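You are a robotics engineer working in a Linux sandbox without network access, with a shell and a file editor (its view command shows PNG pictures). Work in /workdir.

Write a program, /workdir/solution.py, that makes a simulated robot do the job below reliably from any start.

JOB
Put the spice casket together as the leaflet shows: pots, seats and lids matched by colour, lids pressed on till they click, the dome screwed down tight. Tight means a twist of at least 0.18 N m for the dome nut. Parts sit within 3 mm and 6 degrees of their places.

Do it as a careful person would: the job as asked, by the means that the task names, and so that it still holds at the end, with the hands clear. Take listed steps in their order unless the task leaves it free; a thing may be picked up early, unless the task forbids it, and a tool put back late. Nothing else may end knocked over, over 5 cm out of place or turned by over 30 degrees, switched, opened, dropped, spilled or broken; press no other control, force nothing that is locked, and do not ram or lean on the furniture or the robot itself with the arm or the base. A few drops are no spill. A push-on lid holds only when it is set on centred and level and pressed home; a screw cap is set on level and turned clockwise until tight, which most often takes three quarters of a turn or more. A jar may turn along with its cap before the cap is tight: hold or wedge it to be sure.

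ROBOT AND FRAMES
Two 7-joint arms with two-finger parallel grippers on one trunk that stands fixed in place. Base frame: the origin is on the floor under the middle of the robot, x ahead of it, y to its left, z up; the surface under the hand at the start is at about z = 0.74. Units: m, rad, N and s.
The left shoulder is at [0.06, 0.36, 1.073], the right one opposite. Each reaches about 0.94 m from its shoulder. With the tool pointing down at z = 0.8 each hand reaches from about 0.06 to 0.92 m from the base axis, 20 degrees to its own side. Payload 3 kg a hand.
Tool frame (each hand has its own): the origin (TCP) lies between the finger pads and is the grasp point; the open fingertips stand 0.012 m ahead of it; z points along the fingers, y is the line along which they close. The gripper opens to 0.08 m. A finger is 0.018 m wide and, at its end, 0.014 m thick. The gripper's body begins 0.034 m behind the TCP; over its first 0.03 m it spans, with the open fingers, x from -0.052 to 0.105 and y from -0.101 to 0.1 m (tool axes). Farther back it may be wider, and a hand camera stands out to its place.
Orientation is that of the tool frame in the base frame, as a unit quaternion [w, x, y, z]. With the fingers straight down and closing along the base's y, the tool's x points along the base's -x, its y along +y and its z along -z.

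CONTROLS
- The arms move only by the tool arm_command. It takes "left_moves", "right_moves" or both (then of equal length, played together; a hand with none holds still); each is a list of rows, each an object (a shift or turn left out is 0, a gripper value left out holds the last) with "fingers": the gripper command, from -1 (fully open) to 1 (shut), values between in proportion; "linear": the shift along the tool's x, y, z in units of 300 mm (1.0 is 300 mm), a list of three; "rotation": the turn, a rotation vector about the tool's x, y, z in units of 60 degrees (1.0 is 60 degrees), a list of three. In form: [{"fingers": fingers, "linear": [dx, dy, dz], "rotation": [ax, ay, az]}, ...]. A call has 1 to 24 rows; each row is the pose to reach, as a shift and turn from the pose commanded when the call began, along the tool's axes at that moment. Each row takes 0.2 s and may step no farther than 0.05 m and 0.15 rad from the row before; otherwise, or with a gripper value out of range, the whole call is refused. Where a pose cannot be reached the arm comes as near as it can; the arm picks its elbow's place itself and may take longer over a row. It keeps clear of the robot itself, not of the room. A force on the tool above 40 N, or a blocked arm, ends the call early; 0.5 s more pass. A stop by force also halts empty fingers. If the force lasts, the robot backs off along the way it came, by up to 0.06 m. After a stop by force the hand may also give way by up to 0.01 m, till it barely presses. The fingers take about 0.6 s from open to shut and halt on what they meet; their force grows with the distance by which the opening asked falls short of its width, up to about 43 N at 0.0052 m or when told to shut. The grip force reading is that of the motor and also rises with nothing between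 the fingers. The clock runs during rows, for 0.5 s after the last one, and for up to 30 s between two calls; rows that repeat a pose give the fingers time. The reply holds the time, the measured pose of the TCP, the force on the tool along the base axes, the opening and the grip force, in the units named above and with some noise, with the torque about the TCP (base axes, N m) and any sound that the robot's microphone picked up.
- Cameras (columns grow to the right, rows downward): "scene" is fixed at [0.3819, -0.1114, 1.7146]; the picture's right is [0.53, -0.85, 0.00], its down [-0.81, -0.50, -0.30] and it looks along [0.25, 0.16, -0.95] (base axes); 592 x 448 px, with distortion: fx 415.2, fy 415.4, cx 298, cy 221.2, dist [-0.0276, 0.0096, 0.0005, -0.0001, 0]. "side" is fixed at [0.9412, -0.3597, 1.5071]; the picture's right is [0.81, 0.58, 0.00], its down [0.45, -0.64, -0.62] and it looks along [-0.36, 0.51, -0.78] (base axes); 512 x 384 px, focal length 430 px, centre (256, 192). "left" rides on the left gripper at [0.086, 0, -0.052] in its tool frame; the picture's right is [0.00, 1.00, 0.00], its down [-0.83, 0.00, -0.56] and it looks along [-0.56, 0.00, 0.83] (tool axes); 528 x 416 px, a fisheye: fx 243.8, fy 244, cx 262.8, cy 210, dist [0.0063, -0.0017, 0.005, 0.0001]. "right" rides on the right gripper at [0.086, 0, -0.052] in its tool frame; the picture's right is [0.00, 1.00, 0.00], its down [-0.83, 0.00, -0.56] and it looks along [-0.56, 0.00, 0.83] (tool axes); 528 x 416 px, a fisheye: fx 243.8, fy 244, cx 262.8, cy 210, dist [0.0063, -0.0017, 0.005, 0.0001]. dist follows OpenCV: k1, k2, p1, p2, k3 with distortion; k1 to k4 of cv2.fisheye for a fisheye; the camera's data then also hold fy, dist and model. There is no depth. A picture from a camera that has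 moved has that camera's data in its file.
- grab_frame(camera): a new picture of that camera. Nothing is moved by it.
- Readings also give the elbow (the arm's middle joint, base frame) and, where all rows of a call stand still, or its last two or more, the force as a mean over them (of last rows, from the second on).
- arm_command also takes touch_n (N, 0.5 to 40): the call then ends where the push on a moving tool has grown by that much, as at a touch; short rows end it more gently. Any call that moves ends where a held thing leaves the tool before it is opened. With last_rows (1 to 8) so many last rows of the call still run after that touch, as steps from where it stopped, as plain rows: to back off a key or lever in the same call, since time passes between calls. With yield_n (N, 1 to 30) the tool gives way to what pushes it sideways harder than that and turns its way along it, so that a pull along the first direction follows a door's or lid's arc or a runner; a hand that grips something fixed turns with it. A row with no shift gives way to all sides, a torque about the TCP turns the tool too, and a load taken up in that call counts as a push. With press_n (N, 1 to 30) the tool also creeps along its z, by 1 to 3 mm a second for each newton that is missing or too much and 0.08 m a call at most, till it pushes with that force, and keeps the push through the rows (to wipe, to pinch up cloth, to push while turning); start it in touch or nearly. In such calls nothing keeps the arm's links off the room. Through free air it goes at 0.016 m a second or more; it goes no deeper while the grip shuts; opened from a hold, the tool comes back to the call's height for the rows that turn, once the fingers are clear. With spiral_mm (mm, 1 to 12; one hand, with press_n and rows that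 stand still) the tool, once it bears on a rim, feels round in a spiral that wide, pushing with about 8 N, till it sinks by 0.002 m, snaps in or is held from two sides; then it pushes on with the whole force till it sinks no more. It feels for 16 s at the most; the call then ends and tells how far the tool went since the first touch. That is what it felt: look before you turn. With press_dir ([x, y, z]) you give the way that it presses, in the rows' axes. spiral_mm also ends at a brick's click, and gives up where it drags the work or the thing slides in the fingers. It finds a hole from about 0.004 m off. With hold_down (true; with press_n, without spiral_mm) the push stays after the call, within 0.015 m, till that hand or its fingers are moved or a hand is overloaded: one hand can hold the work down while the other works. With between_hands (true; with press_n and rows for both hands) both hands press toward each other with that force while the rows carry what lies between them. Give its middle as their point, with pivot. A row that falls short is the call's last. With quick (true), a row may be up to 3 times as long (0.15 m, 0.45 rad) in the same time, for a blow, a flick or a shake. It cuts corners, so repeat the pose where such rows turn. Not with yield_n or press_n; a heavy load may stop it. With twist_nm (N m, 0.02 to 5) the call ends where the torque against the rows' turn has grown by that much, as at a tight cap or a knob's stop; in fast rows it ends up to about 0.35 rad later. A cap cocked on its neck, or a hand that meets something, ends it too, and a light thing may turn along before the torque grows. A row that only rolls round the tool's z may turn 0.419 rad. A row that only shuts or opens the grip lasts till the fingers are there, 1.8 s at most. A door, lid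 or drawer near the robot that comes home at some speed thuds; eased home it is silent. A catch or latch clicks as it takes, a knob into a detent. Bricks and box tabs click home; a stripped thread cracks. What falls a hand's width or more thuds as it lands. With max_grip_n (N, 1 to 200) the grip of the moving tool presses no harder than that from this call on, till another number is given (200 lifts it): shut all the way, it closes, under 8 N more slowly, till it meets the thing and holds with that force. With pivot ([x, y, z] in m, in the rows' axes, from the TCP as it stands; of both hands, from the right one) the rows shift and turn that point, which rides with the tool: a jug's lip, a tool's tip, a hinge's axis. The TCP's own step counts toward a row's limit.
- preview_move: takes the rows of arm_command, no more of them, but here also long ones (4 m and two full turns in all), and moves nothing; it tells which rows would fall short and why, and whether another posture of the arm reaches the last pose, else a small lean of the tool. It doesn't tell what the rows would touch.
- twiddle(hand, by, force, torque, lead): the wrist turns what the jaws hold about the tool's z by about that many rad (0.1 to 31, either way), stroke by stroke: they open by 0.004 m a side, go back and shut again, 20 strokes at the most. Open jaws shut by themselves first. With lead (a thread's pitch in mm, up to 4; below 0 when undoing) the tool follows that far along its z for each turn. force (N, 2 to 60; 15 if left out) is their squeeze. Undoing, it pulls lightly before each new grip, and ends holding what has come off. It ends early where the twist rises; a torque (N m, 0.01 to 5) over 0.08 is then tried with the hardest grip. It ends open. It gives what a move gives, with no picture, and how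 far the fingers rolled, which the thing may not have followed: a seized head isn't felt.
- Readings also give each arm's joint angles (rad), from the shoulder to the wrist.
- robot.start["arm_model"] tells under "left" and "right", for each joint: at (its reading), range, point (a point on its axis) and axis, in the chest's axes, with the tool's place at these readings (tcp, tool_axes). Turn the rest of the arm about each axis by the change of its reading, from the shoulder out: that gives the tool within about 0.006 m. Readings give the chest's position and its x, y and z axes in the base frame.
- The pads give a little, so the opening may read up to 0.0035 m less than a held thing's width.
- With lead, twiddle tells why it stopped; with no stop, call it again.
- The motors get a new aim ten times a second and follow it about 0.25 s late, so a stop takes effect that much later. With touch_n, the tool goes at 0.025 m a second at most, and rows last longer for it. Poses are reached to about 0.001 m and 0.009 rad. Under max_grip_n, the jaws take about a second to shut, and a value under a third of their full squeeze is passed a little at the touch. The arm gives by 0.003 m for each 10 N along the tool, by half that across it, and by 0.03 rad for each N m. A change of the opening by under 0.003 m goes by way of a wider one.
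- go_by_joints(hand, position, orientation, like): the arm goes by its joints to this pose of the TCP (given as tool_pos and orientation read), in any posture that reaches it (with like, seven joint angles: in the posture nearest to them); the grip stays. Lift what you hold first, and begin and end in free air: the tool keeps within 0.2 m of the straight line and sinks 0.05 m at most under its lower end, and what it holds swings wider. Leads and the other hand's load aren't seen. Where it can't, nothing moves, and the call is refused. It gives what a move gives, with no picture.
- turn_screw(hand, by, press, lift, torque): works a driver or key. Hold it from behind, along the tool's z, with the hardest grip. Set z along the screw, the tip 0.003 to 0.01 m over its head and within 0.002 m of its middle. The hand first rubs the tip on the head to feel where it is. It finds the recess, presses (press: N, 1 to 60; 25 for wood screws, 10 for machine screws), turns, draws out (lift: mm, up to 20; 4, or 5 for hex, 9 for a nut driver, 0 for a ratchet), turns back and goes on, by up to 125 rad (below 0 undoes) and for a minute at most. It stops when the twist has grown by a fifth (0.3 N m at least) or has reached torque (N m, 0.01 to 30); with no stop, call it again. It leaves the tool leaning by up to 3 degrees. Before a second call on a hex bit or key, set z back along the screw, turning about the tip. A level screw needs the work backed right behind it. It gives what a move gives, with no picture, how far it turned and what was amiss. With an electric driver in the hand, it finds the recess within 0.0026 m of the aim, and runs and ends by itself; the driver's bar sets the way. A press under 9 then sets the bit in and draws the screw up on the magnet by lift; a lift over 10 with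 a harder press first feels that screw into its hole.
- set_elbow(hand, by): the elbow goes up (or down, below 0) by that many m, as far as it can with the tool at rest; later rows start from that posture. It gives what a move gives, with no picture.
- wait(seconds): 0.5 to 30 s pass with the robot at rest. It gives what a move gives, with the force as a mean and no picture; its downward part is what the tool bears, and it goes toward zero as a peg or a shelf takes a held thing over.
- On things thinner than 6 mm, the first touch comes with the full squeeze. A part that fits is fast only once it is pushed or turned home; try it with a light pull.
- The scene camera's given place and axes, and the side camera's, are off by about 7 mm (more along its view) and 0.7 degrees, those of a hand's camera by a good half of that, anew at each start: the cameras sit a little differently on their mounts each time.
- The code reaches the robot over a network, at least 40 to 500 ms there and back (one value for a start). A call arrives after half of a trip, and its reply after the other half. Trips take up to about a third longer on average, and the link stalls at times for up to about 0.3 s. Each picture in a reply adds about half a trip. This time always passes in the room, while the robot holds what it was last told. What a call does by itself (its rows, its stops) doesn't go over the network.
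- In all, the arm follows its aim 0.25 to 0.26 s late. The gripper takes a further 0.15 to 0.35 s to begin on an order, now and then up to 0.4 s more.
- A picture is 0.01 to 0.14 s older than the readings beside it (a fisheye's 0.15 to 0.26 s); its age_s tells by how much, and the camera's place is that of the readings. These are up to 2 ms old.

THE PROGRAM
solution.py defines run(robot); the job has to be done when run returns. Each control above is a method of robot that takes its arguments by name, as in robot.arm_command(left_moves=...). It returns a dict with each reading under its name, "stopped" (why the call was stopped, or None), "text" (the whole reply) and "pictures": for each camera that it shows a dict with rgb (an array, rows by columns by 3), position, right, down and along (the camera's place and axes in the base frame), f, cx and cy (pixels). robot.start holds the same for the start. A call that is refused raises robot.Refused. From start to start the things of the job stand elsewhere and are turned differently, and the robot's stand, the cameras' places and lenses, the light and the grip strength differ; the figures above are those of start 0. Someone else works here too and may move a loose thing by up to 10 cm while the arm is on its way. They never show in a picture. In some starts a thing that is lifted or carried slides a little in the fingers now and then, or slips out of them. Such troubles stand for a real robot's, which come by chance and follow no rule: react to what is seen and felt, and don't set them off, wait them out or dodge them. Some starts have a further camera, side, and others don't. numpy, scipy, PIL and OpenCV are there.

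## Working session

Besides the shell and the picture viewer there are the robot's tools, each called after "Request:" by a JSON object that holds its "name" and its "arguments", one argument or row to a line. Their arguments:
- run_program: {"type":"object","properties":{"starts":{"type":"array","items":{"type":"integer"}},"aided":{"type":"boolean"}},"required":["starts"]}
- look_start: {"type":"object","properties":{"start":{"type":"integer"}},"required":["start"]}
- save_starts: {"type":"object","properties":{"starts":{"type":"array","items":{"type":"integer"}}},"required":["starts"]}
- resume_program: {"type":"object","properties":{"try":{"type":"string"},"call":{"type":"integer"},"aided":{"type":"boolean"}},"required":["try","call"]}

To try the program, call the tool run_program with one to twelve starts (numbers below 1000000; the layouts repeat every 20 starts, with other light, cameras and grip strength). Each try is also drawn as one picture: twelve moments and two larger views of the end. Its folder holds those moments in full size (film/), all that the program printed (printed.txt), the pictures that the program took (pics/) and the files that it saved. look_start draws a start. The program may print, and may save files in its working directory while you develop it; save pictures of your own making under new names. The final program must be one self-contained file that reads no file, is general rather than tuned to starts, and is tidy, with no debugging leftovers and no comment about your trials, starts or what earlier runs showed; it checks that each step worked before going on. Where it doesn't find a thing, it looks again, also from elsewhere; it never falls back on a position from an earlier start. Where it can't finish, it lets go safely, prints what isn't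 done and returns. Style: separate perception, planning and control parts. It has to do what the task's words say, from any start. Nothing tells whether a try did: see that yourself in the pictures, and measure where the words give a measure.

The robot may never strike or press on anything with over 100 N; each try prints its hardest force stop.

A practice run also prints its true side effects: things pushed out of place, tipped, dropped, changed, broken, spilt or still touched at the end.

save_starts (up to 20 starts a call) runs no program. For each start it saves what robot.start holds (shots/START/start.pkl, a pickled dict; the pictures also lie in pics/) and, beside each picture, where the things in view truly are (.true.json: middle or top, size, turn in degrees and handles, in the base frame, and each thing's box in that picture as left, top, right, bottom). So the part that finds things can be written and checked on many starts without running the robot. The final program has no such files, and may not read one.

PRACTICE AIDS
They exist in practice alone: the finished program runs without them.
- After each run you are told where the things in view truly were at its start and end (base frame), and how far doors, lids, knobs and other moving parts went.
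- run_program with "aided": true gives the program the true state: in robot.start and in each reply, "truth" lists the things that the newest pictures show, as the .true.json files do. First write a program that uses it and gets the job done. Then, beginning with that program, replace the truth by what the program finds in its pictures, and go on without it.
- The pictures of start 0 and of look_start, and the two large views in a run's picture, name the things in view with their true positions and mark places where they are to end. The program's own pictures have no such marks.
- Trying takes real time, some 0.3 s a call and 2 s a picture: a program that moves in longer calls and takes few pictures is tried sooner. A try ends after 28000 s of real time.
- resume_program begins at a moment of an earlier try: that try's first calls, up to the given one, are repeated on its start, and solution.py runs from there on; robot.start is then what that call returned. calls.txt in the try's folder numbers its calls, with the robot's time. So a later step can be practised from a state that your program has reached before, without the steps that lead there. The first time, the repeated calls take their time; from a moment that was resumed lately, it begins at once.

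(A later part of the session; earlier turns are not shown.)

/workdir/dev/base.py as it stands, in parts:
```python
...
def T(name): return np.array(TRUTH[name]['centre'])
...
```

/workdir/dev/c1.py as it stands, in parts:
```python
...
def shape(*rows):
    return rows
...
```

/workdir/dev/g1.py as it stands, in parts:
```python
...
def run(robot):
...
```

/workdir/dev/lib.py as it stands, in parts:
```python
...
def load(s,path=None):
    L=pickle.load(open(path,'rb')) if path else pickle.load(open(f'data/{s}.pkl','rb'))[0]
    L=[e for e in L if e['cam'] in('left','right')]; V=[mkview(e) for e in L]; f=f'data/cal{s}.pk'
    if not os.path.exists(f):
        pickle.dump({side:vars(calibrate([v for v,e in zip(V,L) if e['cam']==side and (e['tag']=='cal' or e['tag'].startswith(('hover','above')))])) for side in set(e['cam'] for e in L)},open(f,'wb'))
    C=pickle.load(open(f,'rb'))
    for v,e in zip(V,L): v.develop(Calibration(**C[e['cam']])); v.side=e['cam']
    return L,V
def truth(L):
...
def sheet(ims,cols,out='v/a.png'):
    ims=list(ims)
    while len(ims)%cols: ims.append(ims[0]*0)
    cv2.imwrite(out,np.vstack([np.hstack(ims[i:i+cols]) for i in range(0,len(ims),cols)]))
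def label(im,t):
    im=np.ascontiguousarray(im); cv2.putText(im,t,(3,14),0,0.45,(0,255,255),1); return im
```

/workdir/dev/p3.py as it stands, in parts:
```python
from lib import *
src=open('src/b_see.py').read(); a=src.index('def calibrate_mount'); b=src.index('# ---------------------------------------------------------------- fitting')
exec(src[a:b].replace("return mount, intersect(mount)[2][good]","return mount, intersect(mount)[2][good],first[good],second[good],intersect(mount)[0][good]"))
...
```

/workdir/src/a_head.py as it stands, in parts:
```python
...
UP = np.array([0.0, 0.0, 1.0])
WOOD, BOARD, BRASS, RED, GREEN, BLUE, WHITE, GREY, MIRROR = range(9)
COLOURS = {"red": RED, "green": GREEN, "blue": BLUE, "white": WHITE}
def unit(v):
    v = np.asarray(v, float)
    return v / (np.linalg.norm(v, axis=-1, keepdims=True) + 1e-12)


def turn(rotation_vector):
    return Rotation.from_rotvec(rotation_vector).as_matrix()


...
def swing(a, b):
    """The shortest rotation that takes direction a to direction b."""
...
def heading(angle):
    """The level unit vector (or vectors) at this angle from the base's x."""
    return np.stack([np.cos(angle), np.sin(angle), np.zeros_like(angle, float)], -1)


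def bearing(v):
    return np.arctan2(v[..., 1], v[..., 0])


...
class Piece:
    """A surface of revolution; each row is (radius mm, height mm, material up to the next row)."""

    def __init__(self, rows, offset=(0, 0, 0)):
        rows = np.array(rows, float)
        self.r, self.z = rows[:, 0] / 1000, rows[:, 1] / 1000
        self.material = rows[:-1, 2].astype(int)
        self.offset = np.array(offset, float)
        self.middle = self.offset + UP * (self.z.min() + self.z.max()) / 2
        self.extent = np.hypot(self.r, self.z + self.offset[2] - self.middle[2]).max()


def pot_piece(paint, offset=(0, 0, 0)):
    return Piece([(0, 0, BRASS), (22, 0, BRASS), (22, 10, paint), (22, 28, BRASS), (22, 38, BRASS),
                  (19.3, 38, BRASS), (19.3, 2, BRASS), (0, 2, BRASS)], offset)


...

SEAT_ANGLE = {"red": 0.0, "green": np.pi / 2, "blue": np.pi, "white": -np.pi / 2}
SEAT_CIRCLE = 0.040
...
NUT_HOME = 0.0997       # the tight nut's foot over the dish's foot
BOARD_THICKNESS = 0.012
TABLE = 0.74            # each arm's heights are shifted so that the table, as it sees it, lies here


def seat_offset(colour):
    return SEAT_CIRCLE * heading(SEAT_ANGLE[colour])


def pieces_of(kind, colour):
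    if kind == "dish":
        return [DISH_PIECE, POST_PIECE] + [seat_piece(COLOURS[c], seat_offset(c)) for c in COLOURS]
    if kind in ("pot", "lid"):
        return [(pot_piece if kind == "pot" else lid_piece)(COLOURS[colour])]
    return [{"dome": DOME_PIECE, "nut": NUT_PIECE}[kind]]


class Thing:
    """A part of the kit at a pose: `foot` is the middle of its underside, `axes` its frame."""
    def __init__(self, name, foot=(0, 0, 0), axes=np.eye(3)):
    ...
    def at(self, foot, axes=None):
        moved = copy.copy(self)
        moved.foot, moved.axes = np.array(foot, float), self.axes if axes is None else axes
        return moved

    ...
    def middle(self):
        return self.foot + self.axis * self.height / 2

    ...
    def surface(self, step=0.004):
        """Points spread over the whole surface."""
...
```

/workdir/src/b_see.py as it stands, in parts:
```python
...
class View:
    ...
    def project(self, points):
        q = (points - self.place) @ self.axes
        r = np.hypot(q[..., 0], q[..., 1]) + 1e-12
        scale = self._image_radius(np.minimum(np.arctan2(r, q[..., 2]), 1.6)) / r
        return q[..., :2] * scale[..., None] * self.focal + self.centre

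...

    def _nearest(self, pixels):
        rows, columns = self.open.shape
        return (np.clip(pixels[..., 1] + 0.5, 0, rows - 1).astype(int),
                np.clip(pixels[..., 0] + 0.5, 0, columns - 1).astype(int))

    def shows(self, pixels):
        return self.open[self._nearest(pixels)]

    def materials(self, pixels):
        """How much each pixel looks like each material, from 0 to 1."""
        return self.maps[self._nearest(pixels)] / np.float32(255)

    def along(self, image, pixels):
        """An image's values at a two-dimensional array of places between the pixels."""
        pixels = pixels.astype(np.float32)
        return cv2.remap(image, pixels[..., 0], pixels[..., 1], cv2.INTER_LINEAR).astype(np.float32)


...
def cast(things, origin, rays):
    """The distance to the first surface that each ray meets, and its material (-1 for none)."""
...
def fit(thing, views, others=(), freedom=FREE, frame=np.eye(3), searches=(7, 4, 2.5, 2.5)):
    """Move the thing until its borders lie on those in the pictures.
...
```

```bash
cd /workdir && python - <<'E'
s=open('src/a_head.py').read()
old=s[s.index('def pot_piece'):s.index('SEAT_ANGLE =')]
new='''def pot_piece(paint):
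    return Piece([(0, 0.3, BRASS), (21.8, 0.3, BRASS), (21.8, 9.8, paint), (21.8, 27.7, BRASS), (22, 38, BRASS),
                  (19.3, 38, BRASS), (19.3, 2, BRASS), (0, 2, BRASS)])


def lid_piece(paint):
    return Piece([(0, 0.7, BRASS), (18.4, 0.7, BRASS), (19, 6.3, BRASS), (22, 6.3, BRASS), (22, 7.8, BRASS),
                  (20, 8.4, paint), (5.7, 9.3, MIRROR), (6.8, 20.3, BRASS), (4.4, 22.2, BRASS), (0, 23, BRASS)])


def seat_piece(paint):
    return Piece([(25, 4.6, paint), (25.4, 12.1, paint), (23, 12.1, paint), (23, 5, paint), (0, 5, paint)])


DISH_PIECE = Piece([(0, 0.8, BRASS), (76.6, 0.8, BRASS), (77, 10.2, BRASS), (70, 10.2, BRASS), (69.8, 21.5, BRASS),
                    (67.5, 22, BRASS), (67.5, 4.6, BRASS), (0, 4.6, BRASS)])
POST_PIECE = Piece([(3.9, 4.6, MIRROR), (3.9, 100, GREY), (3.9, 109, GREY), (3, 110, GREY), (0, 110, GREY)])
DOME_PIECE = Piece([(72, 0.4, BRASS), (76.8, 0.4, BRASS), (76.8, 3, GREY), (75, 38.7, GREY), (70.3, 50.8, GREY),
                    (58.2, 61.2, GREY), (41.5, 67.5, GREY), (14.3, 71.6, BRASS), (13.3, 87, BRASS), (15, 87.2, BRASS),
                    (15.1, 89, BRASS), (5, 89, MIRROR), (5, 72, MIRROR)])
NUT_PIECE = Piece([(0, 0.2, BRASS), (9.4, 0.2, BRASS), (10, 3, BRASS), (13.9, 5.8, BRASS), (13.6, 18.3, BRASS),
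                   (3, 24, BRASS), (3.9, 26.2, BRASS), (0, 30, BRASS)])

'''
s=s.replace(old,new)
s=s.replace('''    def __init__(self, rows, offset=(0, 0, 0)):
        rows = np.array(rows, float)
        self.r, self.z = rows[:, 0] / 1000, rows[:, 1] / 1000
        self.material = rows[:-1, 2].astype(int)
        self.offset = np.array(offset, float)
        self.middle = self.offset + UP * (self.z.min() + self.z.max()) / 2
        self.extent = np.hypot(self.r, self.z + self.offset[2] - self.middle[2]).max()
''','''    def __init__(self, rows):
        rows = np.array(rows, float)
        self.r, self.z = rows[:, 0] / 1000, rows[:, 1] / 1000
        self.material = rows[:-1, 2].astype(int)
        self.offset = np.zeros(3)
        self.middle = UP * (self.z.min() + self.z.max()) / 2
        self.extent = np.hypot(self.r, self.z - self.middle[2]).max()

    def shifted(self, offset):
        piece = copy.copy(self)
        piece.offset, piece.middle = self.offset + offset, self.middle + offset
        return piece
''')
s=s.replace("[seat_piece(COLOURS[c], seat_offset(c)) for c in COLOURS]","[seat_piece(COLOURS[c]).shifted(seat_offset(c)) for c in COLOURS]")
open('src/a_head.py','w').write(s)
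E
cat dev/p2.py; python - <<'E'
import json
for s in (0,7,8,16):
    for t in json.load(open(f'/workdir/shots/{s}/pics/000_scene.true.json'))['things']:
        if 'leaf' in t['name'] or 'board' in t['name']: print(s,t)
E
python - <<'E'
import pickle
for f in ('006','007'):
    L=pickle.load(open(f'/workdir/runs/{f}_start13/log.pkl','rb')); print([(i,e['cam'][0],e['tag']) for i,e in enumerate(L)])
E
```

```text
from lib import *
R={}; 
for s in STARTS:
    L,V=load(s); T=truth(L); C=[v for v,e in zip(V,L) if e['tag']=='cal']; F={}; t0=time.time()
    for n,t in T.items():
        W=sorted(C,key=lambda v:np.linalg.norm(v.place-t.middle))[:10]
        F[n]=f=fit(t,W,T.values(),searches=(7,7,4,2.5,2.5))
        R.setdefault(t.kind,[]).append(np.r_[(f.middle-t.true_mid)*1000,np.degrees(f.tilt)-t.true_tilt,f.support,t.true_tilt,s])
    pickle.dump({n:(f.foot,f.axes) for n,f in F.items()},open(f'data/fit{s}.pk','wb'))
    print(s,time.time()-t0,end='; ')
for k,r in R.items():
    r=np.array(r); u=r[:,5]<2; print('\n',k,'mean',r[u,:5].mean(0),'sd',r[u,:5].std(0),'max',abs(r[u,:4]).max(0),'minsup',r[u,4].min()); print(r[~u])
0 {'name': 'blue work board', 'centre': [0.682, 0.167, 0.746], 'size': [0.6, 0.24, 0.012], 'yaw': -90.0, 'tilt': 0, 'foot_top_z': [0.74, 0.752], 'box': [145, 110, 392, 278]}
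0 {'name': 'casket leaflet', 'centre': [0.935, 0.194, 0.873], 'size': [0.42, 0.193, 0.265], 'yaw': -85.0, 'tilt': 0, 'foot_top_z': [0.74, 1.005], 'box': [227, -9, 420, 157]}
[(0, 'l', 'cal'), (1, 'l', 'cal'), (2, 'l', 'cal'), (3, 'l', 'cal'), (4, 'l', 'cal'), (5, 'l', 'cal'), (6, 'l', 'cal'), (7, 'l', 'cal'), (8, 'l', 'above blue spice pot'), (9, 'l', 'near blue spice pot'), (10, 'l', 'held blue spice pot'), (11, 'l', 'over seat'), (12, 'l', 'close seat'), (13, 'l', 'seated'), (14, 'l', 'above green spice pot'), (15, 'l', 'near green spice pot'), (16, 'l', 'held green spice pot'), (17, 'l', 'over seat'), (18, 'l', 'close seat'), (19, 'l', 'seated'), (20, 'l', 'above red spice pot'), (21, 'l', 'near red spice pot'), (22, 'l', 'held red spice pot'), (23, 'l', 'over seat'), (24, 'l', 'close seat'), (25, 'l', 'seated'), (26, 'l', 'above white spice pot'), (27, 'l', 'near white spice pot'), (28, 'l', 'held white spice pot'), (29, 'l', 'over seat'), (30, 'l', 'close seat'), (31, 'l', 'seated'), (32, 'l', 'above blue pot lid'), (33, 'l', 'near blue pot lid'), (34, 'l', 'held blue pot lid'), (35, 'l', 'over pot'), (36, 'l', 'close pot'), (37, 'l', 'pressed'), (38, 'l', 'lid on'), (39, 'l', 'above green pot lid'), (40, 'l', 'near green pot lid'), (41, 'l', 'held green pot lid'), (42, 'l', 'over pot'), (43, 'l', 'close pot'), (44, 'l', 'pressed'), (45, 'l', 'lid on'), (46, 'l', 'above red pot lid'), (47, 'l', 'near red pot lid'), (48, 'l', 'held red pot lid'), (49, 'l', 'over pot'), (50, 'l', 'close pot'), (51, 'l', 'pressed'), (52, 'l', 'lid on'), (53, 'l', 'above white pot lid'), (54, 'l', 'near white pot lid'), (55, 'l', 'held white pot lid'), (56, 'l', 'over pot'), (57, 'l', 'close pot'), (58, 'l', 'pressed'), (59, 'l', 'lid on')]
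[(0, 'l', ''), (1, 's', ''), (2, 'l', 'above dome'), (3, 'l', 'near dome'), (4, 'l', 'grip dome'), (5, 'l', 'held dome'), (6, 'l', 'over dish'), (7, 'l', 'close'), (8, 'l', 'dome on'), (9, 'l', 'dome on'), (10, 'l', 'dome on'), (11, 'l', 'dome on'), (12, 'l', 'dome on'), (13, 'r', 'cal'), (14, 'r', 'cal'), (15, 'r', 'cal'), (16, 'r', 'cal'), (17, 'r', 'cal'), (18, 'r', 'cal'), (19, 'r', 'cal'), (20, 'r', 'cal'), (21, 's', ''), (22, 'r', 'above dome nut'), (23, 'r', 'near dome nut'), (24, 'r', 'held dome nut'), (25, 'l', 'other nut'), (26, 'l', 'other nut'), (27, 'l', 'other nut'), (28, 'r', 'nut over'), (29, 'r', 'nut close'), (30, 'r', 'nut on')]
```

```bash
cd /workdir && cat > dev/v2.py <<'E'
exec(open('dev/lib.py').read())
A=pickle.load(open('runs/006_start13/log.pkl','rb')); B=pickle.load(open('runs/007_start13/log.pkl','rb'))
ims=[label(e['pic']['rgb'][::-1,::-1,::-1],e['tag']) for e in [A[i] for i in (21,23,24,48,49,57)]+[B[i] for i in (6,28,29)]]
sheet(ims,3)
for i in (23,24,49): print(A[i]['read']['left_tool_pos'])
for i in (28,29): print(B[i]['read']['right_tool_pos'])
E
python dev/v2.py
```

```text
[0.6479, 0.1258, 0.9132]
[0.648, 0.1271, 0.8054]
[0.6506, 0.1267, 0.9208]
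[0.6223, 0.154, 0.9301]
[0.6217, 0.1545, 0.8864]
```

View /workdir/v/a.png

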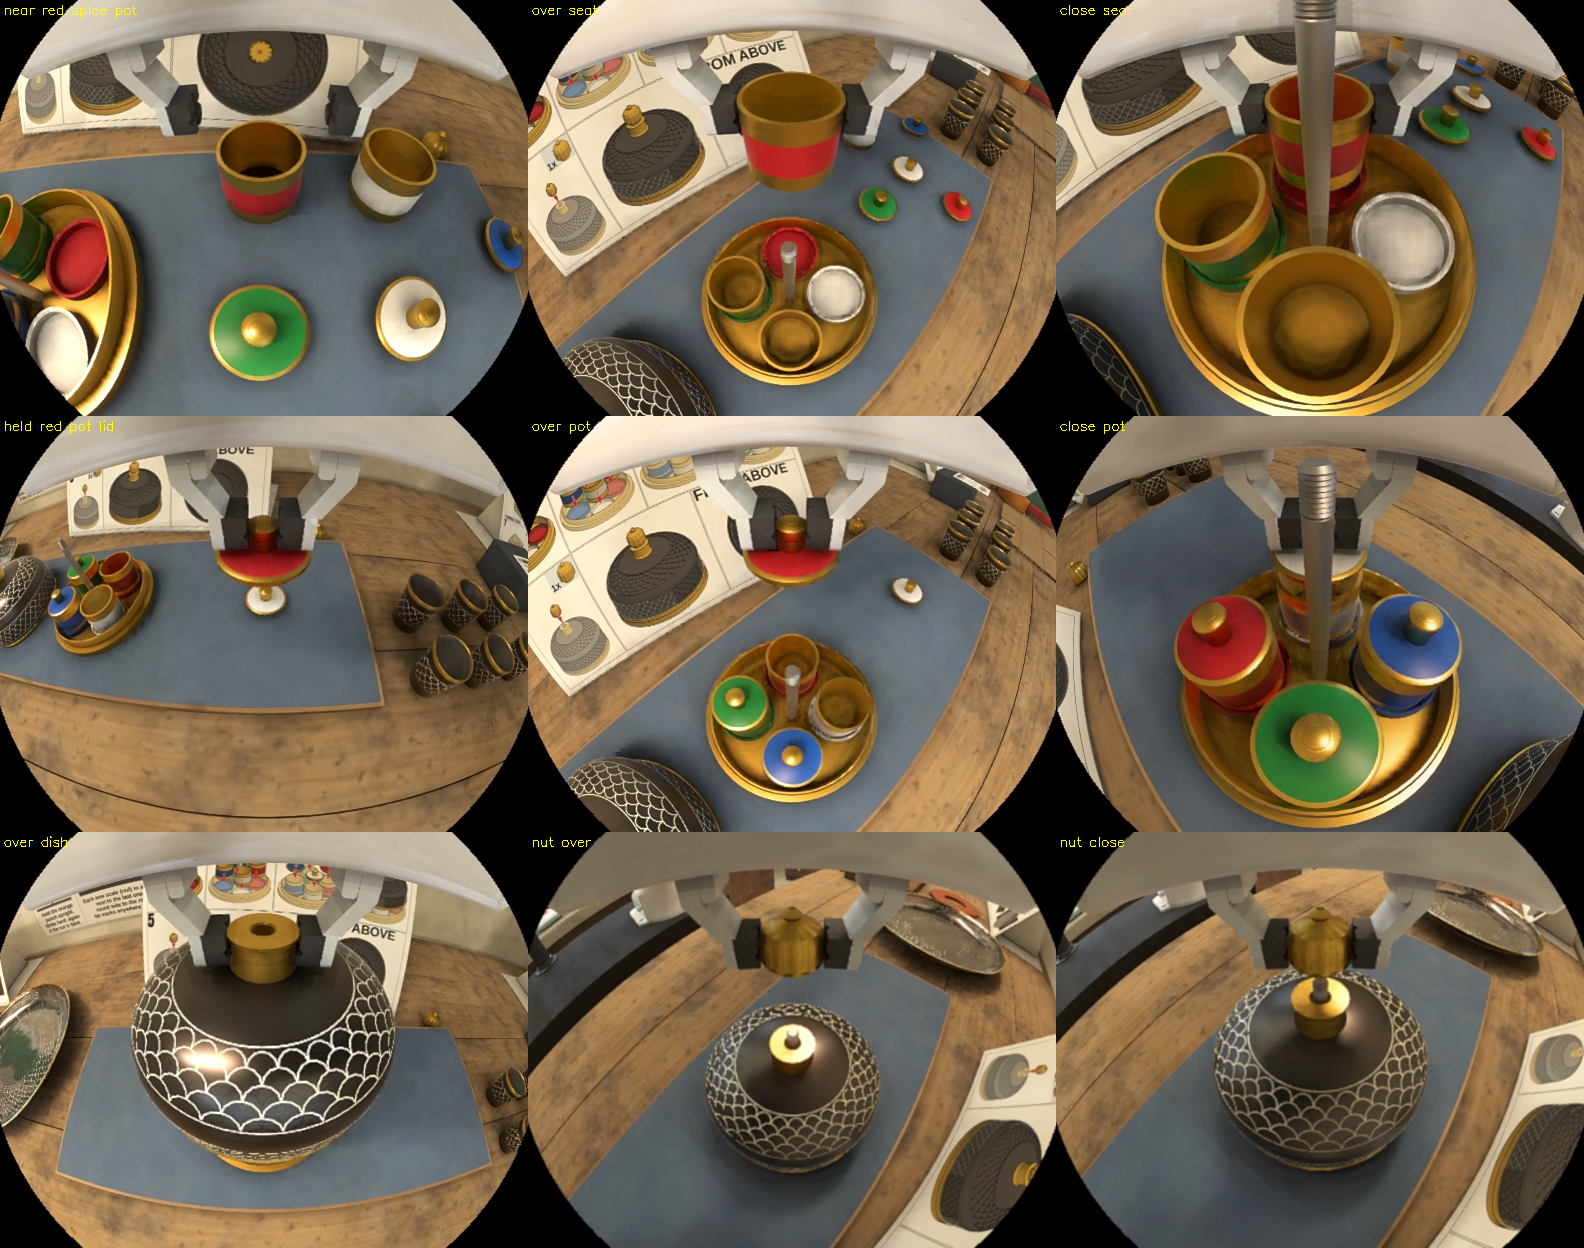

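```bash
cd /workdir && cat > src/b_sef.py <<'E'


# ---------------------------------------------------------------- finding things

def level_grid(low, high, step):
    x, y = np.meshgrid(np.arange(low[0], high[0], step), np.arange(low[1], high[1], step), indexing="ij")
    return np.stack([x, y, np.zeros_like(x)], -1)


def votes(views, points):
    """How much the pictures agree that each point shows each material."""
    total, count = 0, 1e-3
    for view in views:
        pixels = view.project(points)
        weight = (view.shows(pixels) / ((points - view.place) ** 2).sum(-1))[..., None].astype(np.float32)
        total, count = total + weight * view.materials(pixels), count + weight
    return total / count


@dataclass
class Board:
    centre: np.ndarray
    axes: np.ndarray
    half: np.ndarray

    def depth(self, points):
        """How far inside the board's edge the points lie, seen from above; below 0 outside."""
        return (self.half - np.abs((points - self.centre) @ self.axes)[..., :2]).min(-1)

    def floor(self, points):
        return TABLE + BOARD_THICKNESS * (self.depth(points) > 0)

    def on_floor(self, points):
        return points + UP * (self.floor(points) - points[..., 2])[..., None]

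    def surroundings(self, margin, step):
        """A grid of points on the board and on the table round it."""
        return self.on_floor(self.centre + level_grid(-self.half - margin, self.half + margin, step) @ self.axes.T)


def find_board(views):
    grid = level_grid((0.25, -0.7), (1.1, 0.8), 0.003) + UP * (TABLE + BOARD_THICKNESS)
    blue = ndimage.binary_opening(votes(views, grid)[..., BOARD] > 0.4, iterations=3)
    patches, count = ndimage.label(blue)
    sizes = np.bincount(patches.ravel(), minlength=2)[1:]
    if sizes.max() * 0.003 ** 2 < 0.05:
        return None
    centre, size, degrees = cv2.minAreaRect(grid[patches == sizes.argmax() + 1][:, :2].astype(np.float32))
    return Board(np.r_[centre, TABLE], turn(UP * np.radians(degrees)), np.array(size) / 2 + BOARD_RIM)


def signs_of(thing):
    """What gives a thing away from afar: (material, its height, how widely it is spread)."""
    if thing.kind == "dish":
        return [(material, 0.010, 0.040) for material in [BRASS, *COLOURS.values()]]
    if thing.kind == "dome":
        return [(BRASS, 0.080, 0.009), (GREY, 0.040, 0.040)]
    materials = [BRASS] if thing.kind == "nut" else [BRASS, COLOURS[thing.colour]]
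    return [(material, thing.height / 2, 0.6 * thing.radius) for material in materials]


def likely_spots(thing, views, others, board, count):
    step = 0.005
    grid = board.surroundings(0.22, step)
    shares = {height: votes(views, grid + UP * height) for _, height, _ in signs_of(thing)}
    vacant = np.ones(grid.shape[:2], bool)
    for other in others:
        vacant &= np.linalg.norm((grid - other.middle)[..., :2], axis=-1) > other.radius + 0.004
    score = np.prod([ndimage.gaussian_filter(shares[height][..., material] * vacant, spread / step)
                     for material, height, spread in signs_of(thing)], 0)
    peaks = vacant & (score == ndimage.maximum_filter(score, 7)) & (score > 0.03 * score.max())
    return grid[peaks][np.argsort(-score[peaks])[:count]]


def likeness(thing, view, others, shifts):
    """How well the picture shows the thing's patches of material, for each of these shifts of it."""
    sight = thing.middle - view.place
    disc = level_grid((-1, -1), (1.01, 1.01), 1 / 8).reshape(-1, 3)
    disc = disc[np.linalg.norm(disc, axis=1) <= 1] * (np.hypot(thing.radius, thing.height / 2) + 0.006)
    rays = unit(sight + disc @ swing(UP, unit(sight)).T)
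    depth, material = cast([thing], view.place, rays)
    depth = np.where(material < 0, np.linalg.norm(sight), depth)
    seen = (cast(others, view.place, rays)[0] > depth) & (material != MIRROR)
    pixels = view.project(view.place + rays[seen] * depth[seen, None] + shifts[:, None])
    maps, shown, material = view.materials(pixels), view.shows(pixels), material[seen]
    own = [m for m in np.unique(material) if m >= 0]
    value = np.where(material < 0, 1 - maps[..., own].max(-1, initial=0), maps[:, np.arange(len(material)), material])
    return sum(((value * shown)[:, material == m].sum(1) + 0.6) / (shown[:, material == m].sum(1) + 2)
               for m in np.unique(material)) / max(len(np.unique(material)), 1) + np.zeros(len(shifts))


def attitudes(thing, toppled):
    """The ways in which a thing may stand or lie."""
    if thing.kind == "dish":
        return [turn(UP * yaw) for yaw in np.arange(0, 2 * np.pi, np.pi / 8)]
    if not toppled or thing.kind == "dome":
        return [np.eye(3)]
    tilts = {"pot": (30, 90), "lid": (30, 135), "nut": (30, 90)}[thing.kind]
    return [np.eye(3), turn([np.pi, 0, 0])] + [turn(heading(way) * np.radians(tilt))
                                               for tilt in tilts for way in np.arange(0, 2 * np.pi, np.pi / 5)]


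def best_views(thing, views, count):
    """The nearest pictures that show the thing."""
    points = thing.surface(0.02)
    worth = [view.shows(view.project(points)).mean() ** 2 / np.linalg.norm(view.place - thing.middle) for view in views]
    return [views[i] for i in np.argsort(worth)[::-1][:count]]


def search(thing, views, others, board, toppled=False):
    """Look for the thing all over the board and round it; gives the best match, which may be poor."""
    reach = min(thing.radius, 0.024)
    shifts = level_grid((-reach, -reach), (reach + 1e-6, reach + 1e-6), reach / 6).reshape(-1, 3)
    guesses = []
    for spot in likely_spots(thing, views, others, board, 2 if thing.kind == "dish" else 5):
        near = best_views(thing.at(spot, np.eye(3)), views, 4)
        for axes in attitudes(thing, toppled):
            guess = thing.at(spot - axes[:, 2] * thing.height / 2, axes)
            guess = guess.at(guess.foot + UP * (spot[2] - guess.surface(0.02)[:, 2].min()))
            score = np.mean([likeness(guess, view, others, shifts) for view in near], 0)
            guesses.append((score.max(), guess.at(guess.foot + shifts[score.argmax()])))
    guesses = [guess for _, guess in sorted(guesses, key=lambda g: -g[0])[:4 if toppled else 2]]
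    found = [fit(guess, best_views(guess, views, 6), others, searches=(7, 7, 4, 2.5, 2.5)) for guess in guesses]
    return max(found, key=lambda f: f.support, default=Thing(thing.name))


def find_clutter(views, things, board):
    """Points on whatever else stands about: the space through which no picture shows the floor."""
    step = 0.007
    grid = board.surroundings(0.26, step)
    sights = []
    for view in views:
        bare = cv2.blur(view.maps[..., WOOD] + view.maps[..., BOARD], (3, 3)) > 170
        free_to = np.where(bare, 9, 0).astype(np.float32)
        for thing in things:
            cover = np.zeros(bare.shape, np.uint8)
            cv2.fillConvexPoly(cover, cv2.convexHull(view.project(thing.surface(0.01)).round().astype(np.int32)), 1)
            behind = np.linalg.norm(thing.middle - view.place) + np.hypot(thing.radius, thing.height / 2) + 0.005
            free_to = np.maximum(free_to, cv2.dilate(cover, np.ones((7, 7), np.uint8)) * np.float32(behind))
        sights.append(free_to * view.open)
    heights = np.arange(0.012, 0.11, step)
    solid = np.zeros((*grid.shape[:2], len(heights)), bool)
    standing = np.ones(grid.shape[:2], bool)
    for k, height in enumerate(heights):
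        points = grid[standing] + UP * height
        seen_through = sum(view.pick(free_to, view.project(points)) > np.linalg.norm(points - view.place, axis=1)
                           for view, free_to in zip(views, sights))
        standing[standing] = seen_through < 2
        solid[..., k] = standing
    skin = solid & ~ndimage.binary_erosion(np.pad(solid, ((1, 1), (1, 1), (1, 0)), "edge"))[1:-1, 1:-1, 1:]
    i, j, k = np.nonzero(skin)
    return grid[i, j] + UP * heights[k, None]
E
python - <<'E'
s=open('src/b_see.py').read()
s=s.replace('''    def _nearest(self, pixels):
        rows, columns = self.open.shape
        return (np.clip(pixels[..., 1] + 0.5, 0, rows - 1).astype(int),
                np.clip(pixels[..., 0] + 0.5, 0, columns - 1).astype(int))

    def shows(self, pixels):
        return self.open[self._nearest(pixels)]
''','''    @staticmethod
    def pick(image, pixels):
        """An image's values at the pixels nearest to these places."""
        return image[np.clip(pixels[..., 1] + 0.5, 0, image.shape[0] - 1).astype(int),
                     np.clip(pixels[..., 0] + 0.5, 0, image.shape[1] - 1).astype(int)]

    def shows(self, pixels):
        return self.pick(self.open, pixels)
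''').replace("self.maps[self._nearest(pixels)]","self.pick(self.maps, pixels)").replace('''    def along(self, image, pixels):''','''    @staticmethod
    def along(image, pixels):''')
open('src/b_see.py','w').write(s)
s=open('src/a_head.py').read()
s=s.replace("BOARD_THICKNESS = 0.012\n","BOARD_THICKNESS = 0.012\nBOARD_RIM = 0.005       # the wooden rim round the board's blue top\n")
open('src/a_head.py','w').write(s)
E
cat > dev/s1.py <<'E'
from lib import *
ims=[]
for s in map(int,sys.argv[1:]):
    L,V=load(s); T=truth(L); C=[v for v,e in zip(V,L) if e['tag']=='cal']; t0=time.time()
    b=find_board(C); t1=time.time()
    tb=[t['centre'] for e in L for t in e['truth'] if 'board' in t['name']]
    print(s,'board',b.centre[:2]*1000,b.half*2000,np.degrees(bearing(b.axes[:,0])).round(1),tb[:1],round(t1-t0,1))
    F={}; out=''
    for n in ['dish','dome']+[c+' '+k for k in('pot','lid') for c in COLOURS]+['nut']:
        f=search(Thing(n),C,list(F.values()),b); F[n]=f
        e=np.linalg.norm(f.middle-T[n].true_mid)*1000
        out+=f" {n[0]+n[-3:-1]}:{e:.1f}/{f.support:.2f}"+('!!' if e>3 else '')
    t2=time.time(); P=find_clutter(C,F.values(),b); print(out,round(t2-t1,1),round(time.time()-t2,1),len(P))
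    im=np.zeros((400,560,3),np.uint8)
    px=lambda p:(int(280-(p[1]-b.centre[1])*500),int(200-(p[0]-b.centre[0])*500))
    g=b.surroundings(0.26,0.002); 
    for p in P[np.argsort(P[:,2])]:
        h=np.clip((p[2]-TABLE)/0.12,0,1); c=cv2.applyColorMap(np.uint8([[h*255]]),cv2.COLORMAP_JET)[0,0]; u=px(p); cv2.rectangle(im,(u[0]-2,u[1]-2),(u[0]+1,u[1]+1),c.tolist(),-1)
    for f in F.values(): cv2.circle(im,px(f.middle),int(f.radius*500),(255,255,255),1)
    cs=[px(b.centre+b.axes@np.r_[b.half*k,0]) for k in([1,1],[1,-1],[-1,-1],[-1,1])]; cv2.polylines(im,[np.array(cs)],True,(200,200,200))
    for t in {tuple(t['centre']) for e in L for t in e['truth'] if 'tumbler' in t['name']}: cv2.circle(im,px(t),12,(255,0,255),1)
    ims.append(label(im,str(s)))
sheet(ims,min(3,len(ims)),f'v/h{sys.argv[1]}.png')
E
(python dev/s1.py 21 22 24 25 26 27 28 > v/o1.txt 2>&1 & python dev/s1.py 30 31 32 36 37 38 39 > v/o2.txt 2>&1; wait); cat v/o1.txt v/o2.txt
```

```text
21 board [616.71  68.67] [237.6  598.14] 0.7 [[0.618, 0.069, 0.746]] 0.7
 dis:0.7/0.91 dom:0.6/0.84 rpo:1.0/0.84 gpo:0.5/0.79 bpo:0.7/0.77 wpo:0.7/0.77 rli:1.5/0.85 gli:1.2/0.85 bli:0.7/0.64 wli:616.9/0.35!! nnu:0.6/0.86 12.7 1.0 11320
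22 board [668.5 230. ] [598. 235.] 90.0 [[0.67, 0.23, 0.746]] 0.8
 dis:0.8/0.93 dom:1.0/0.85 rpo:1.0/0.76 gpo:0.4/0.83 bpo:0.6/0.65 wpo:1.1/0.80 rli:0.9/0.94 gli:0.7/0.85 bli:0.6/0.61 wli:0.4/0.63 nnu:1.1/0.90 11.3 0.9 10548
24 board [619.  80.] [598. 238.] 90.0 [[0.62, 0.08, 0.746]] 0.8
 dis:0.8/0.91 dom:0.9/0.88 rpo:0.8/0.83 gpo:0.7/0.80 bpo:1.1/0.76 wpo:0.7/0.83 rli:1.2/0.91 gli:1.2/0.89 bli:0.8/0.76 wli:0.8/0.71 nnu:1.1/0.82 12.5 0.8 11435
25 board [621.02 117.33] [238.08 598.63] 1.4 [[0.622, 0.117, 0.746]] 0.8
 dis:0.7/0.92 dom:0.6/0.85 rpo:0.7/0.81 gpo:0.6/0.81 bpo:0.5/0.66 wpo:0.4/0.79 rli:1.1/0.86 gli:1.3/0.84 bli:0.7/0.63 wli:1.0/0.66 nnu:0.6/0.87 11.1 0.8 11439
26 board [619.   30.5] [595. 238.] 90.0 [[0.62, 0.03, 0.746]] 0.7
 dis:0.5/0.90 dom:0.7/0.87 rpo:0.3/0.85 gpo:0.6/0.87 bpo:0.4/0.81 wpo:0.3/0.83 rli:1.1/0.91 gli:0.6/0.89 bli:0.5/0.65 wli:255.4/0.22!! nnu:1.2/0.90 11.8 0.9 11494
27 board [719.5 230. ] [235. 598.] 0.0 [[0.72, 0.23, 0.746]] 0.9
 dis:0.3/0.92 dom:0.3/0.87 rpo:0.4/0.84 gpo:0.3/0.75 bpo:0.3/0.48 wpo:0.7/0.83 rli:1.0/0.93 gli:1.0/0.83 bli:0.8/0.64 wli:600.9/0.35!! nnu:1.2/0.80 12.5 0.9 10458
28 board [715.24 124.56] [597.67 237.5 ] 89.4 [[0.716, 0.125, 0.746]] 0.7
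 dis:0.8/0.92 dom:0.7/0.85 rpo:0.6/0.87 gpo:0.4/0.87 bpo:0.4/0.78 wpo:0.6/0.82 rli:1.1/0.83 gli:0.9/0.86 bli:0.7/0.79 wli:0.4/0.69 nnu:0.9/0.90 12.1 0.9 11227
30 board [719.5 129.5] [595. 235.] 90.0 [[0.72, 0.13, 0.746]] 0.6
 dis:0.6/0.92 dom:0.7/0.81 rpo:0.8/0.84 gpo:0.8/0.81 bpo:0.9/0.68 wpo:0.9/0.82 rli:1.3/0.85 gli:1.2/0.91 bli:0.8/0.79 wli:1.0/0.69 nnu:1.5/0.90 11.3 0.9 11312
31 board [719.5  80. ] [598. 235.] 90.0 [[0.72, 0.08, 0.746]] 0.8
 dis:0.6/0.90 dom:0.7/0.84 rpo:0.8/0.85 gpo:0.5/0.78 bpo:0.8/0.75 wpo:0.4/0.83 rli:1.0/0.93 gli:0.9/0.88 bli:1.1/0.81 wli:0.9/0.71 nnu:1.3/0.92 11.2 0.9 10662
32 board [719.5 230. ] [598. 235.] 90.0 [[0.72, 0.23, 0.746]] 0.7
 dis:0.8/0.89 dom:0.9/0.86 rpo:0.8/0.84 gpo:0.5/0.82 bpo:0.8/0.73 wpo:0.3/0.82 rli:1.1/0.83 gli:1.3/0.90 bli:0.6/0.78 wli:0.7/0.72 nnu:0.8/0.94 11.1 0.9 10904
36 board [719.5  80. ] [235. 592.] 0.0 [[0.72, 0.08, 0.746]] 0.9
 dis:0.8/0.91 dom:1.2/0.84 rpo:0.7/0.87 gpo:0.7/0.86 bpo:1.0/0.84 wpo:0.9/0.86 rli:1.1/0.88 gli:1.1/0.88 bli:0.9/0.71 wli:295.3/0.21!! nnu:0.8/0.93 12.6 1.0 13691
37 board [620.5 129.5] [595. 235.] 90.0 [[0.62, 0.13, 0.746]] 0.8
 dis:0.6/0.91 dom:0.9/0.84 rpo:0.4/0.76 gpo:0.9/0.81 bpo:0.2/0.64 wpo:0.5/0.79 rli:1.4/0.87 gli:1.2/0.89 bli:0.7/0.70 wli:256.4/0.26!! nnu:1.4/0.90 11.3 0.9 10630
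38 board [619. 230.] [598. 238.] 90.0 [[0.62, 0.23, 0.746]] 0.7
 dis:0.3/0.90 dom:0.3/0.83 rpo:0.8/0.87 gpo:1.6/0.82 bpo:0.9/0.81 wpo:1.1/0.84 rli:1.2/0.86 gli:1.0/0.89 bli:2.2/0.84 wli:690.0/0.21!! nnu:0.8/0.90 12.7 0.9 12280
39 board [670. 131.] [598. 238.] 90.0 [[0.67, 0.13, 0.746]] 0.9
 dis:0.8/0.93 dom:0.7/0.86 rpo:0.8/0.87 gpo:0.6/0.81 bpo:0.6/0.72 wpo:0.7/0.86 rli:1.2/0.88 gli:0.7/0.92 bli:1.0/0.78 wli:0.6/0.75 nnu:0.6/0.92 11.8 1.0 11131
```

View /workdir/v/h30.png

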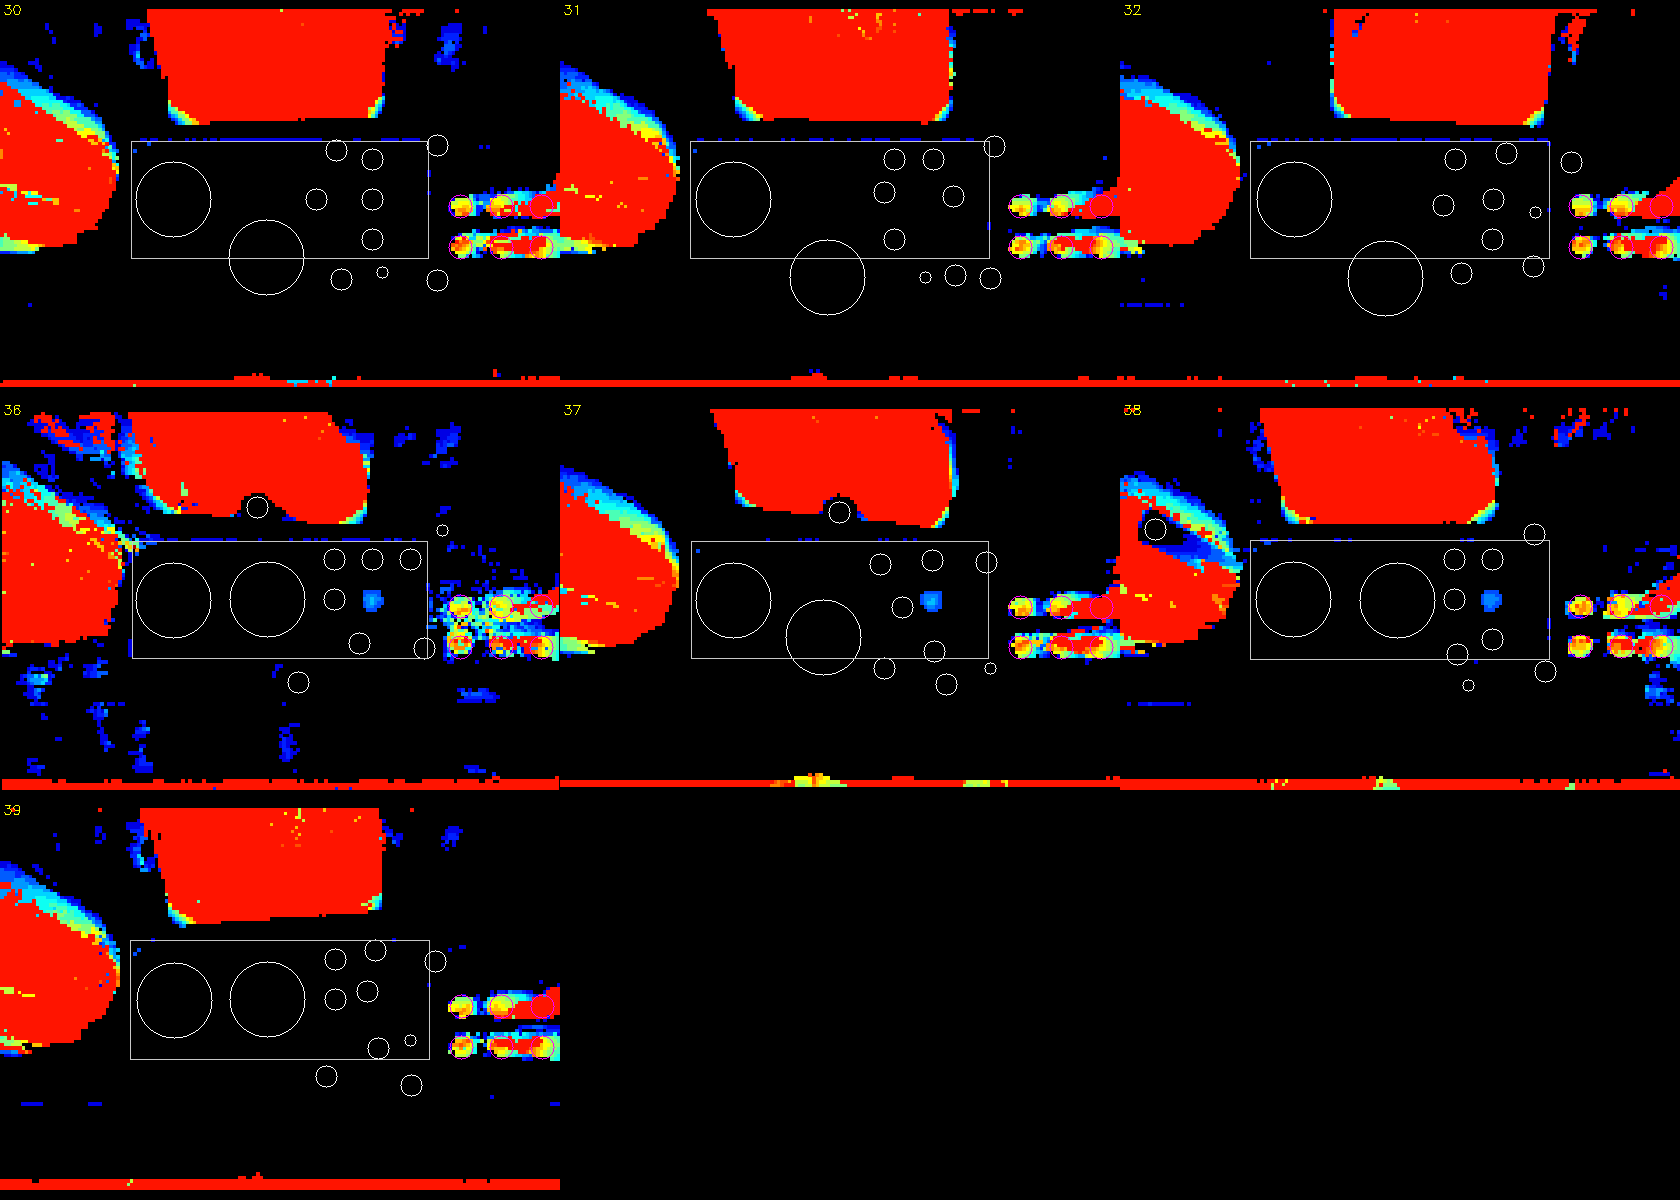

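```bash
cd /workdir && python - <<'E'
s=open('src/b_sef.py').read()
s=s.replace('''    peaks = vacant &''','''    bare = votes(views, grid)[..., [WOOD, BOARD]].sum(-1)
    score *= (0.02 + ndimage.gaussian_filter(np.where(vacant, bare, 0.5), 1.5 * thing.radius / step)) ** 2
    peaks = vacant &''')
s=s.replace("(3, 3)) > 170","(3, 3)) > 130")
s=s.replace('''def best_views(thing, views, count):
    """The nearest pictures that show the thing."""
    points = thing.surface(0.02)''','''def best_views(thing, views, count):
    """The nearest pictures that show the thing."""
    points = thing.surface(thing.radius)''')
open('src/b_sef.py','w').write(s)
E
cat > dev/prof.py <<'E'
from lib import *
import cProfile,pstats
L,V=load(36); T=truth(L); C=[v for v,e in zip(V,L) if e['tag']=='cal']; b=find_board(C)
def go():
    F={}
    for n in ['dish','dome']+[c+' '+k for k in('pot','lid') for c in COLOURS]+['nut']:
        F[n]=search(Thing(n),C,list(F.values()),b)
cProfile.run('go()','v/prof'); pstats.Stats('v/prof').sort_stats('cumtime').print_stats(18)
E
python dev/prof.py | tail -25; (python dev/s1.py 21 22 24 25 26 27 28 > v/o1.txt 2>&1 & python dev/s1.py 30 31 32 36 37 38 39 > v/o2.txt 2>&1; wait); cat v/o1.txt v/o2.txt | grep -v board
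```

```text
   Ordered by: cumulative time
   List reduced from 259 to 18 due to restriction <18>

   ncalls  tottime  percall  cumtime  percall filename:lineno(function)
        1    0.000    0.000   15.005   15.005 {built-in method builtins.exec}
        1    0.000    0.000   15.005   15.005 <string>:1(<module>)
        1    0.000    0.000   15.005   15.005 /workdir/dev/prof.py:4(go)
       11    0.008    0.001   15.003    1.364 <string>:605(search)
       11    0.054    0.005    6.079    0.553 <string>:555(likely_spots)
       21    0.099    0.005    5.909    0.281 <string>:473(fit)
       35    0.891    0.025    5.742    0.164 <string>:503(votes)
      735    0.012    0.000    5.659    0.008 <string>:481(<genexpr>)
      630    0.504    0.001    5.646    0.009 <string>:422(match_edges)
     3424    2.721    0.001    3.250    0.001 <string>:228(project)
     4172    2.497    0.001    2.967    0.001 <string>:255(pick)
      188    0.345    0.002    2.470    0.013 <string>:570(likeness)
      748    0.228    0.000    2.243    0.003 <string>:264(materials)
     2266    1.379    0.001    1.981    0.001 <string>:374(cast)
      630    0.827    0.001    1.966    0.003 <string>:401(contour_points)
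     1890    0.063    0.000    1.917    0.001 <string>:435(both_sides)
     3424    0.011    0.000    0.963    0.000 <string>:261(shows)
    18365    0.895    0.000    0.895    0.000 {method 'reduce' of 'numpy.ufunc' objects}


 dis:0.7/0.91 dom:0.6/0.84 rpo:1.0/0.84 gpo:0.5/0.79 bpo:0.7/0.77 wpo:0.7/0.77 rli:1.5/0.85 gli:1.2/0.85 bli:0.7/0.64 wli:1.0/0.64 nnu:0.6/0.86 13.5 0.9 11794
 dis:0.8/0.93 dom:1.0/0.85 rpo:1.1/0.75 gpo:0.4/0.83 bpo:0.6/0.65 wpo:1.1/0.80 rli:0.9/0.94 gli:0.7/0.85 bli:0.6/0.61 wli:0.4/0.63 nnu:1.1/0.90 13.1 0.9 11202
 dis:0.8/0.91 dom:0.9/0.88 rpo:0.8/0.83 gpo:0.7/0.81 bpo:1.1/0.76 wpo:0.7/0.83 rli:1.2/0.91 gli:1.2/0.89 bli:0.8/0.76 wli:0.8/0.71 nnu:1.1/0.82 13.5 0.9 11956
 dis:0.7/0.92 dom:0.6/0.85 rpo:0.7/0.81 gpo:0.5/0.81 bpo:0.5/0.66 wpo:0.4/0.79 rli:1.1/0.86 gli:1.3/0.84 bli:0.7/0.63 wli:1.0/0.66 nnu:0.4/0.87 9.6 0.7 12049
 dis:0.3/0.91 dom:0.7/0.87 rpo:0.3/0.85 gpo:0.6/0.87 bpo:0.4/0.81 wpo:0.3/0.83 rli:1.1/0.92 gli:0.6/0.89 bli:0.5/0.65 wli:0.6/0.69 nnu:1.2/0.90 10.8 1.0 11579
 dis:0.3/0.92 dom:0.3/0.87 rpo:0.4/0.85 gpo:0.4/0.75 bpo:0.3/0.48 wpo:0.7/0.83 rli:1.0/0.93 gli:1.0/0.83 bli:0.8/0.65 wli:0.7/0.68 nnu:1.2/0.79 13.5 0.9 11394
 dis:0.8/0.92 dom:0.7/0.85 rpo:0.6/0.87 gpo:0.4/0.87 bpo:0.4/0.78 wpo:0.6/0.82 rli:1.1/0.83 gli:0.9/0.87 bli:0.7/0.79 wli:0.4/0.69 nnu:0.9/0.90 13.1 1.0 11403
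 dis:0.5/0.92 dom:0.7/0.82 rpo:0.7/0.84 gpo:0.8/0.81 bpo:0.9/0.68 wpo:0.9/0.82 rli:1.3/0.85 gli:1.2/0.90 bli:0.8/0.79 wli:1.0/0.69 nnu:1.5/0.89 13.6 0.9 11408
 dis:0.6/0.90 dom:0.7/0.84 rpo:0.8/0.85 gpo:0.6/0.78 bpo:0.8/0.75 wpo:0.4/0.83 rli:1.0/0.93 gli:0.9/0.88 bli:1.1/0.81 wli:0.9/0.71 nnu:1.3/0.92 13.6 0.7 11381
 dis:0.8/0.89 dom:0.8/0.86 rpo:0.8/0.84 gpo:0.5/0.82 bpo:0.8/0.73 wpo:0.3/0.83 rli:1.1/0.83 gli:1.3/0.90 bli:0.7/0.79 wli:0.7/0.72 nnu:0.8/0.94 13.6 0.9 11102
 dis:0.8/0.91 dom:1.2/0.84 rpo:0.7/0.87 gpo:0.7/0.86 bpo:0.9/0.83 wpo:0.9/0.85 rli:1.1/0.88 gli:1.1/0.88 bli:0.9/0.71 wli:1.1/0.74 nnu:0.8/0.93 13.9 0.9 12521
 dis:0.6/0.91 dom:0.9/0.84 rpo:0.4/0.75 gpo:0.9/0.80 bpo:0.2/0.65 wpo:0.5/0.79 rli:1.4/0.87 gli:1.0/0.87 bli:0.7/0.70 wli:0.7/0.62 nnu:1.4/0.90 13.0 0.6 10806
 dis:0.3/0.90 dom:0.3/0.83 rpo:0.8/0.87 gpo:1.6/0.82 bpo:0.9/0.81 wpo:1.1/0.84 rli:1.2/0.86 gli:1.0/0.89 bli:2.2/0.84 wli:0.9/0.76 nnu:0.8/0.90 13.9 0.9 11654
 dis:0.8/0.93 dom:0.7/0.86 rpo:0.7/0.86 gpo:0.6/0.80 bpo:0.6/0.72 wpo:0.7/0.86 rli:1.2/0.88 gli:0.7/0.92 bli:1.0/0.78 wli:0.6/0.75 nnu:0.6/0.93 10.8 0.8 11623
```

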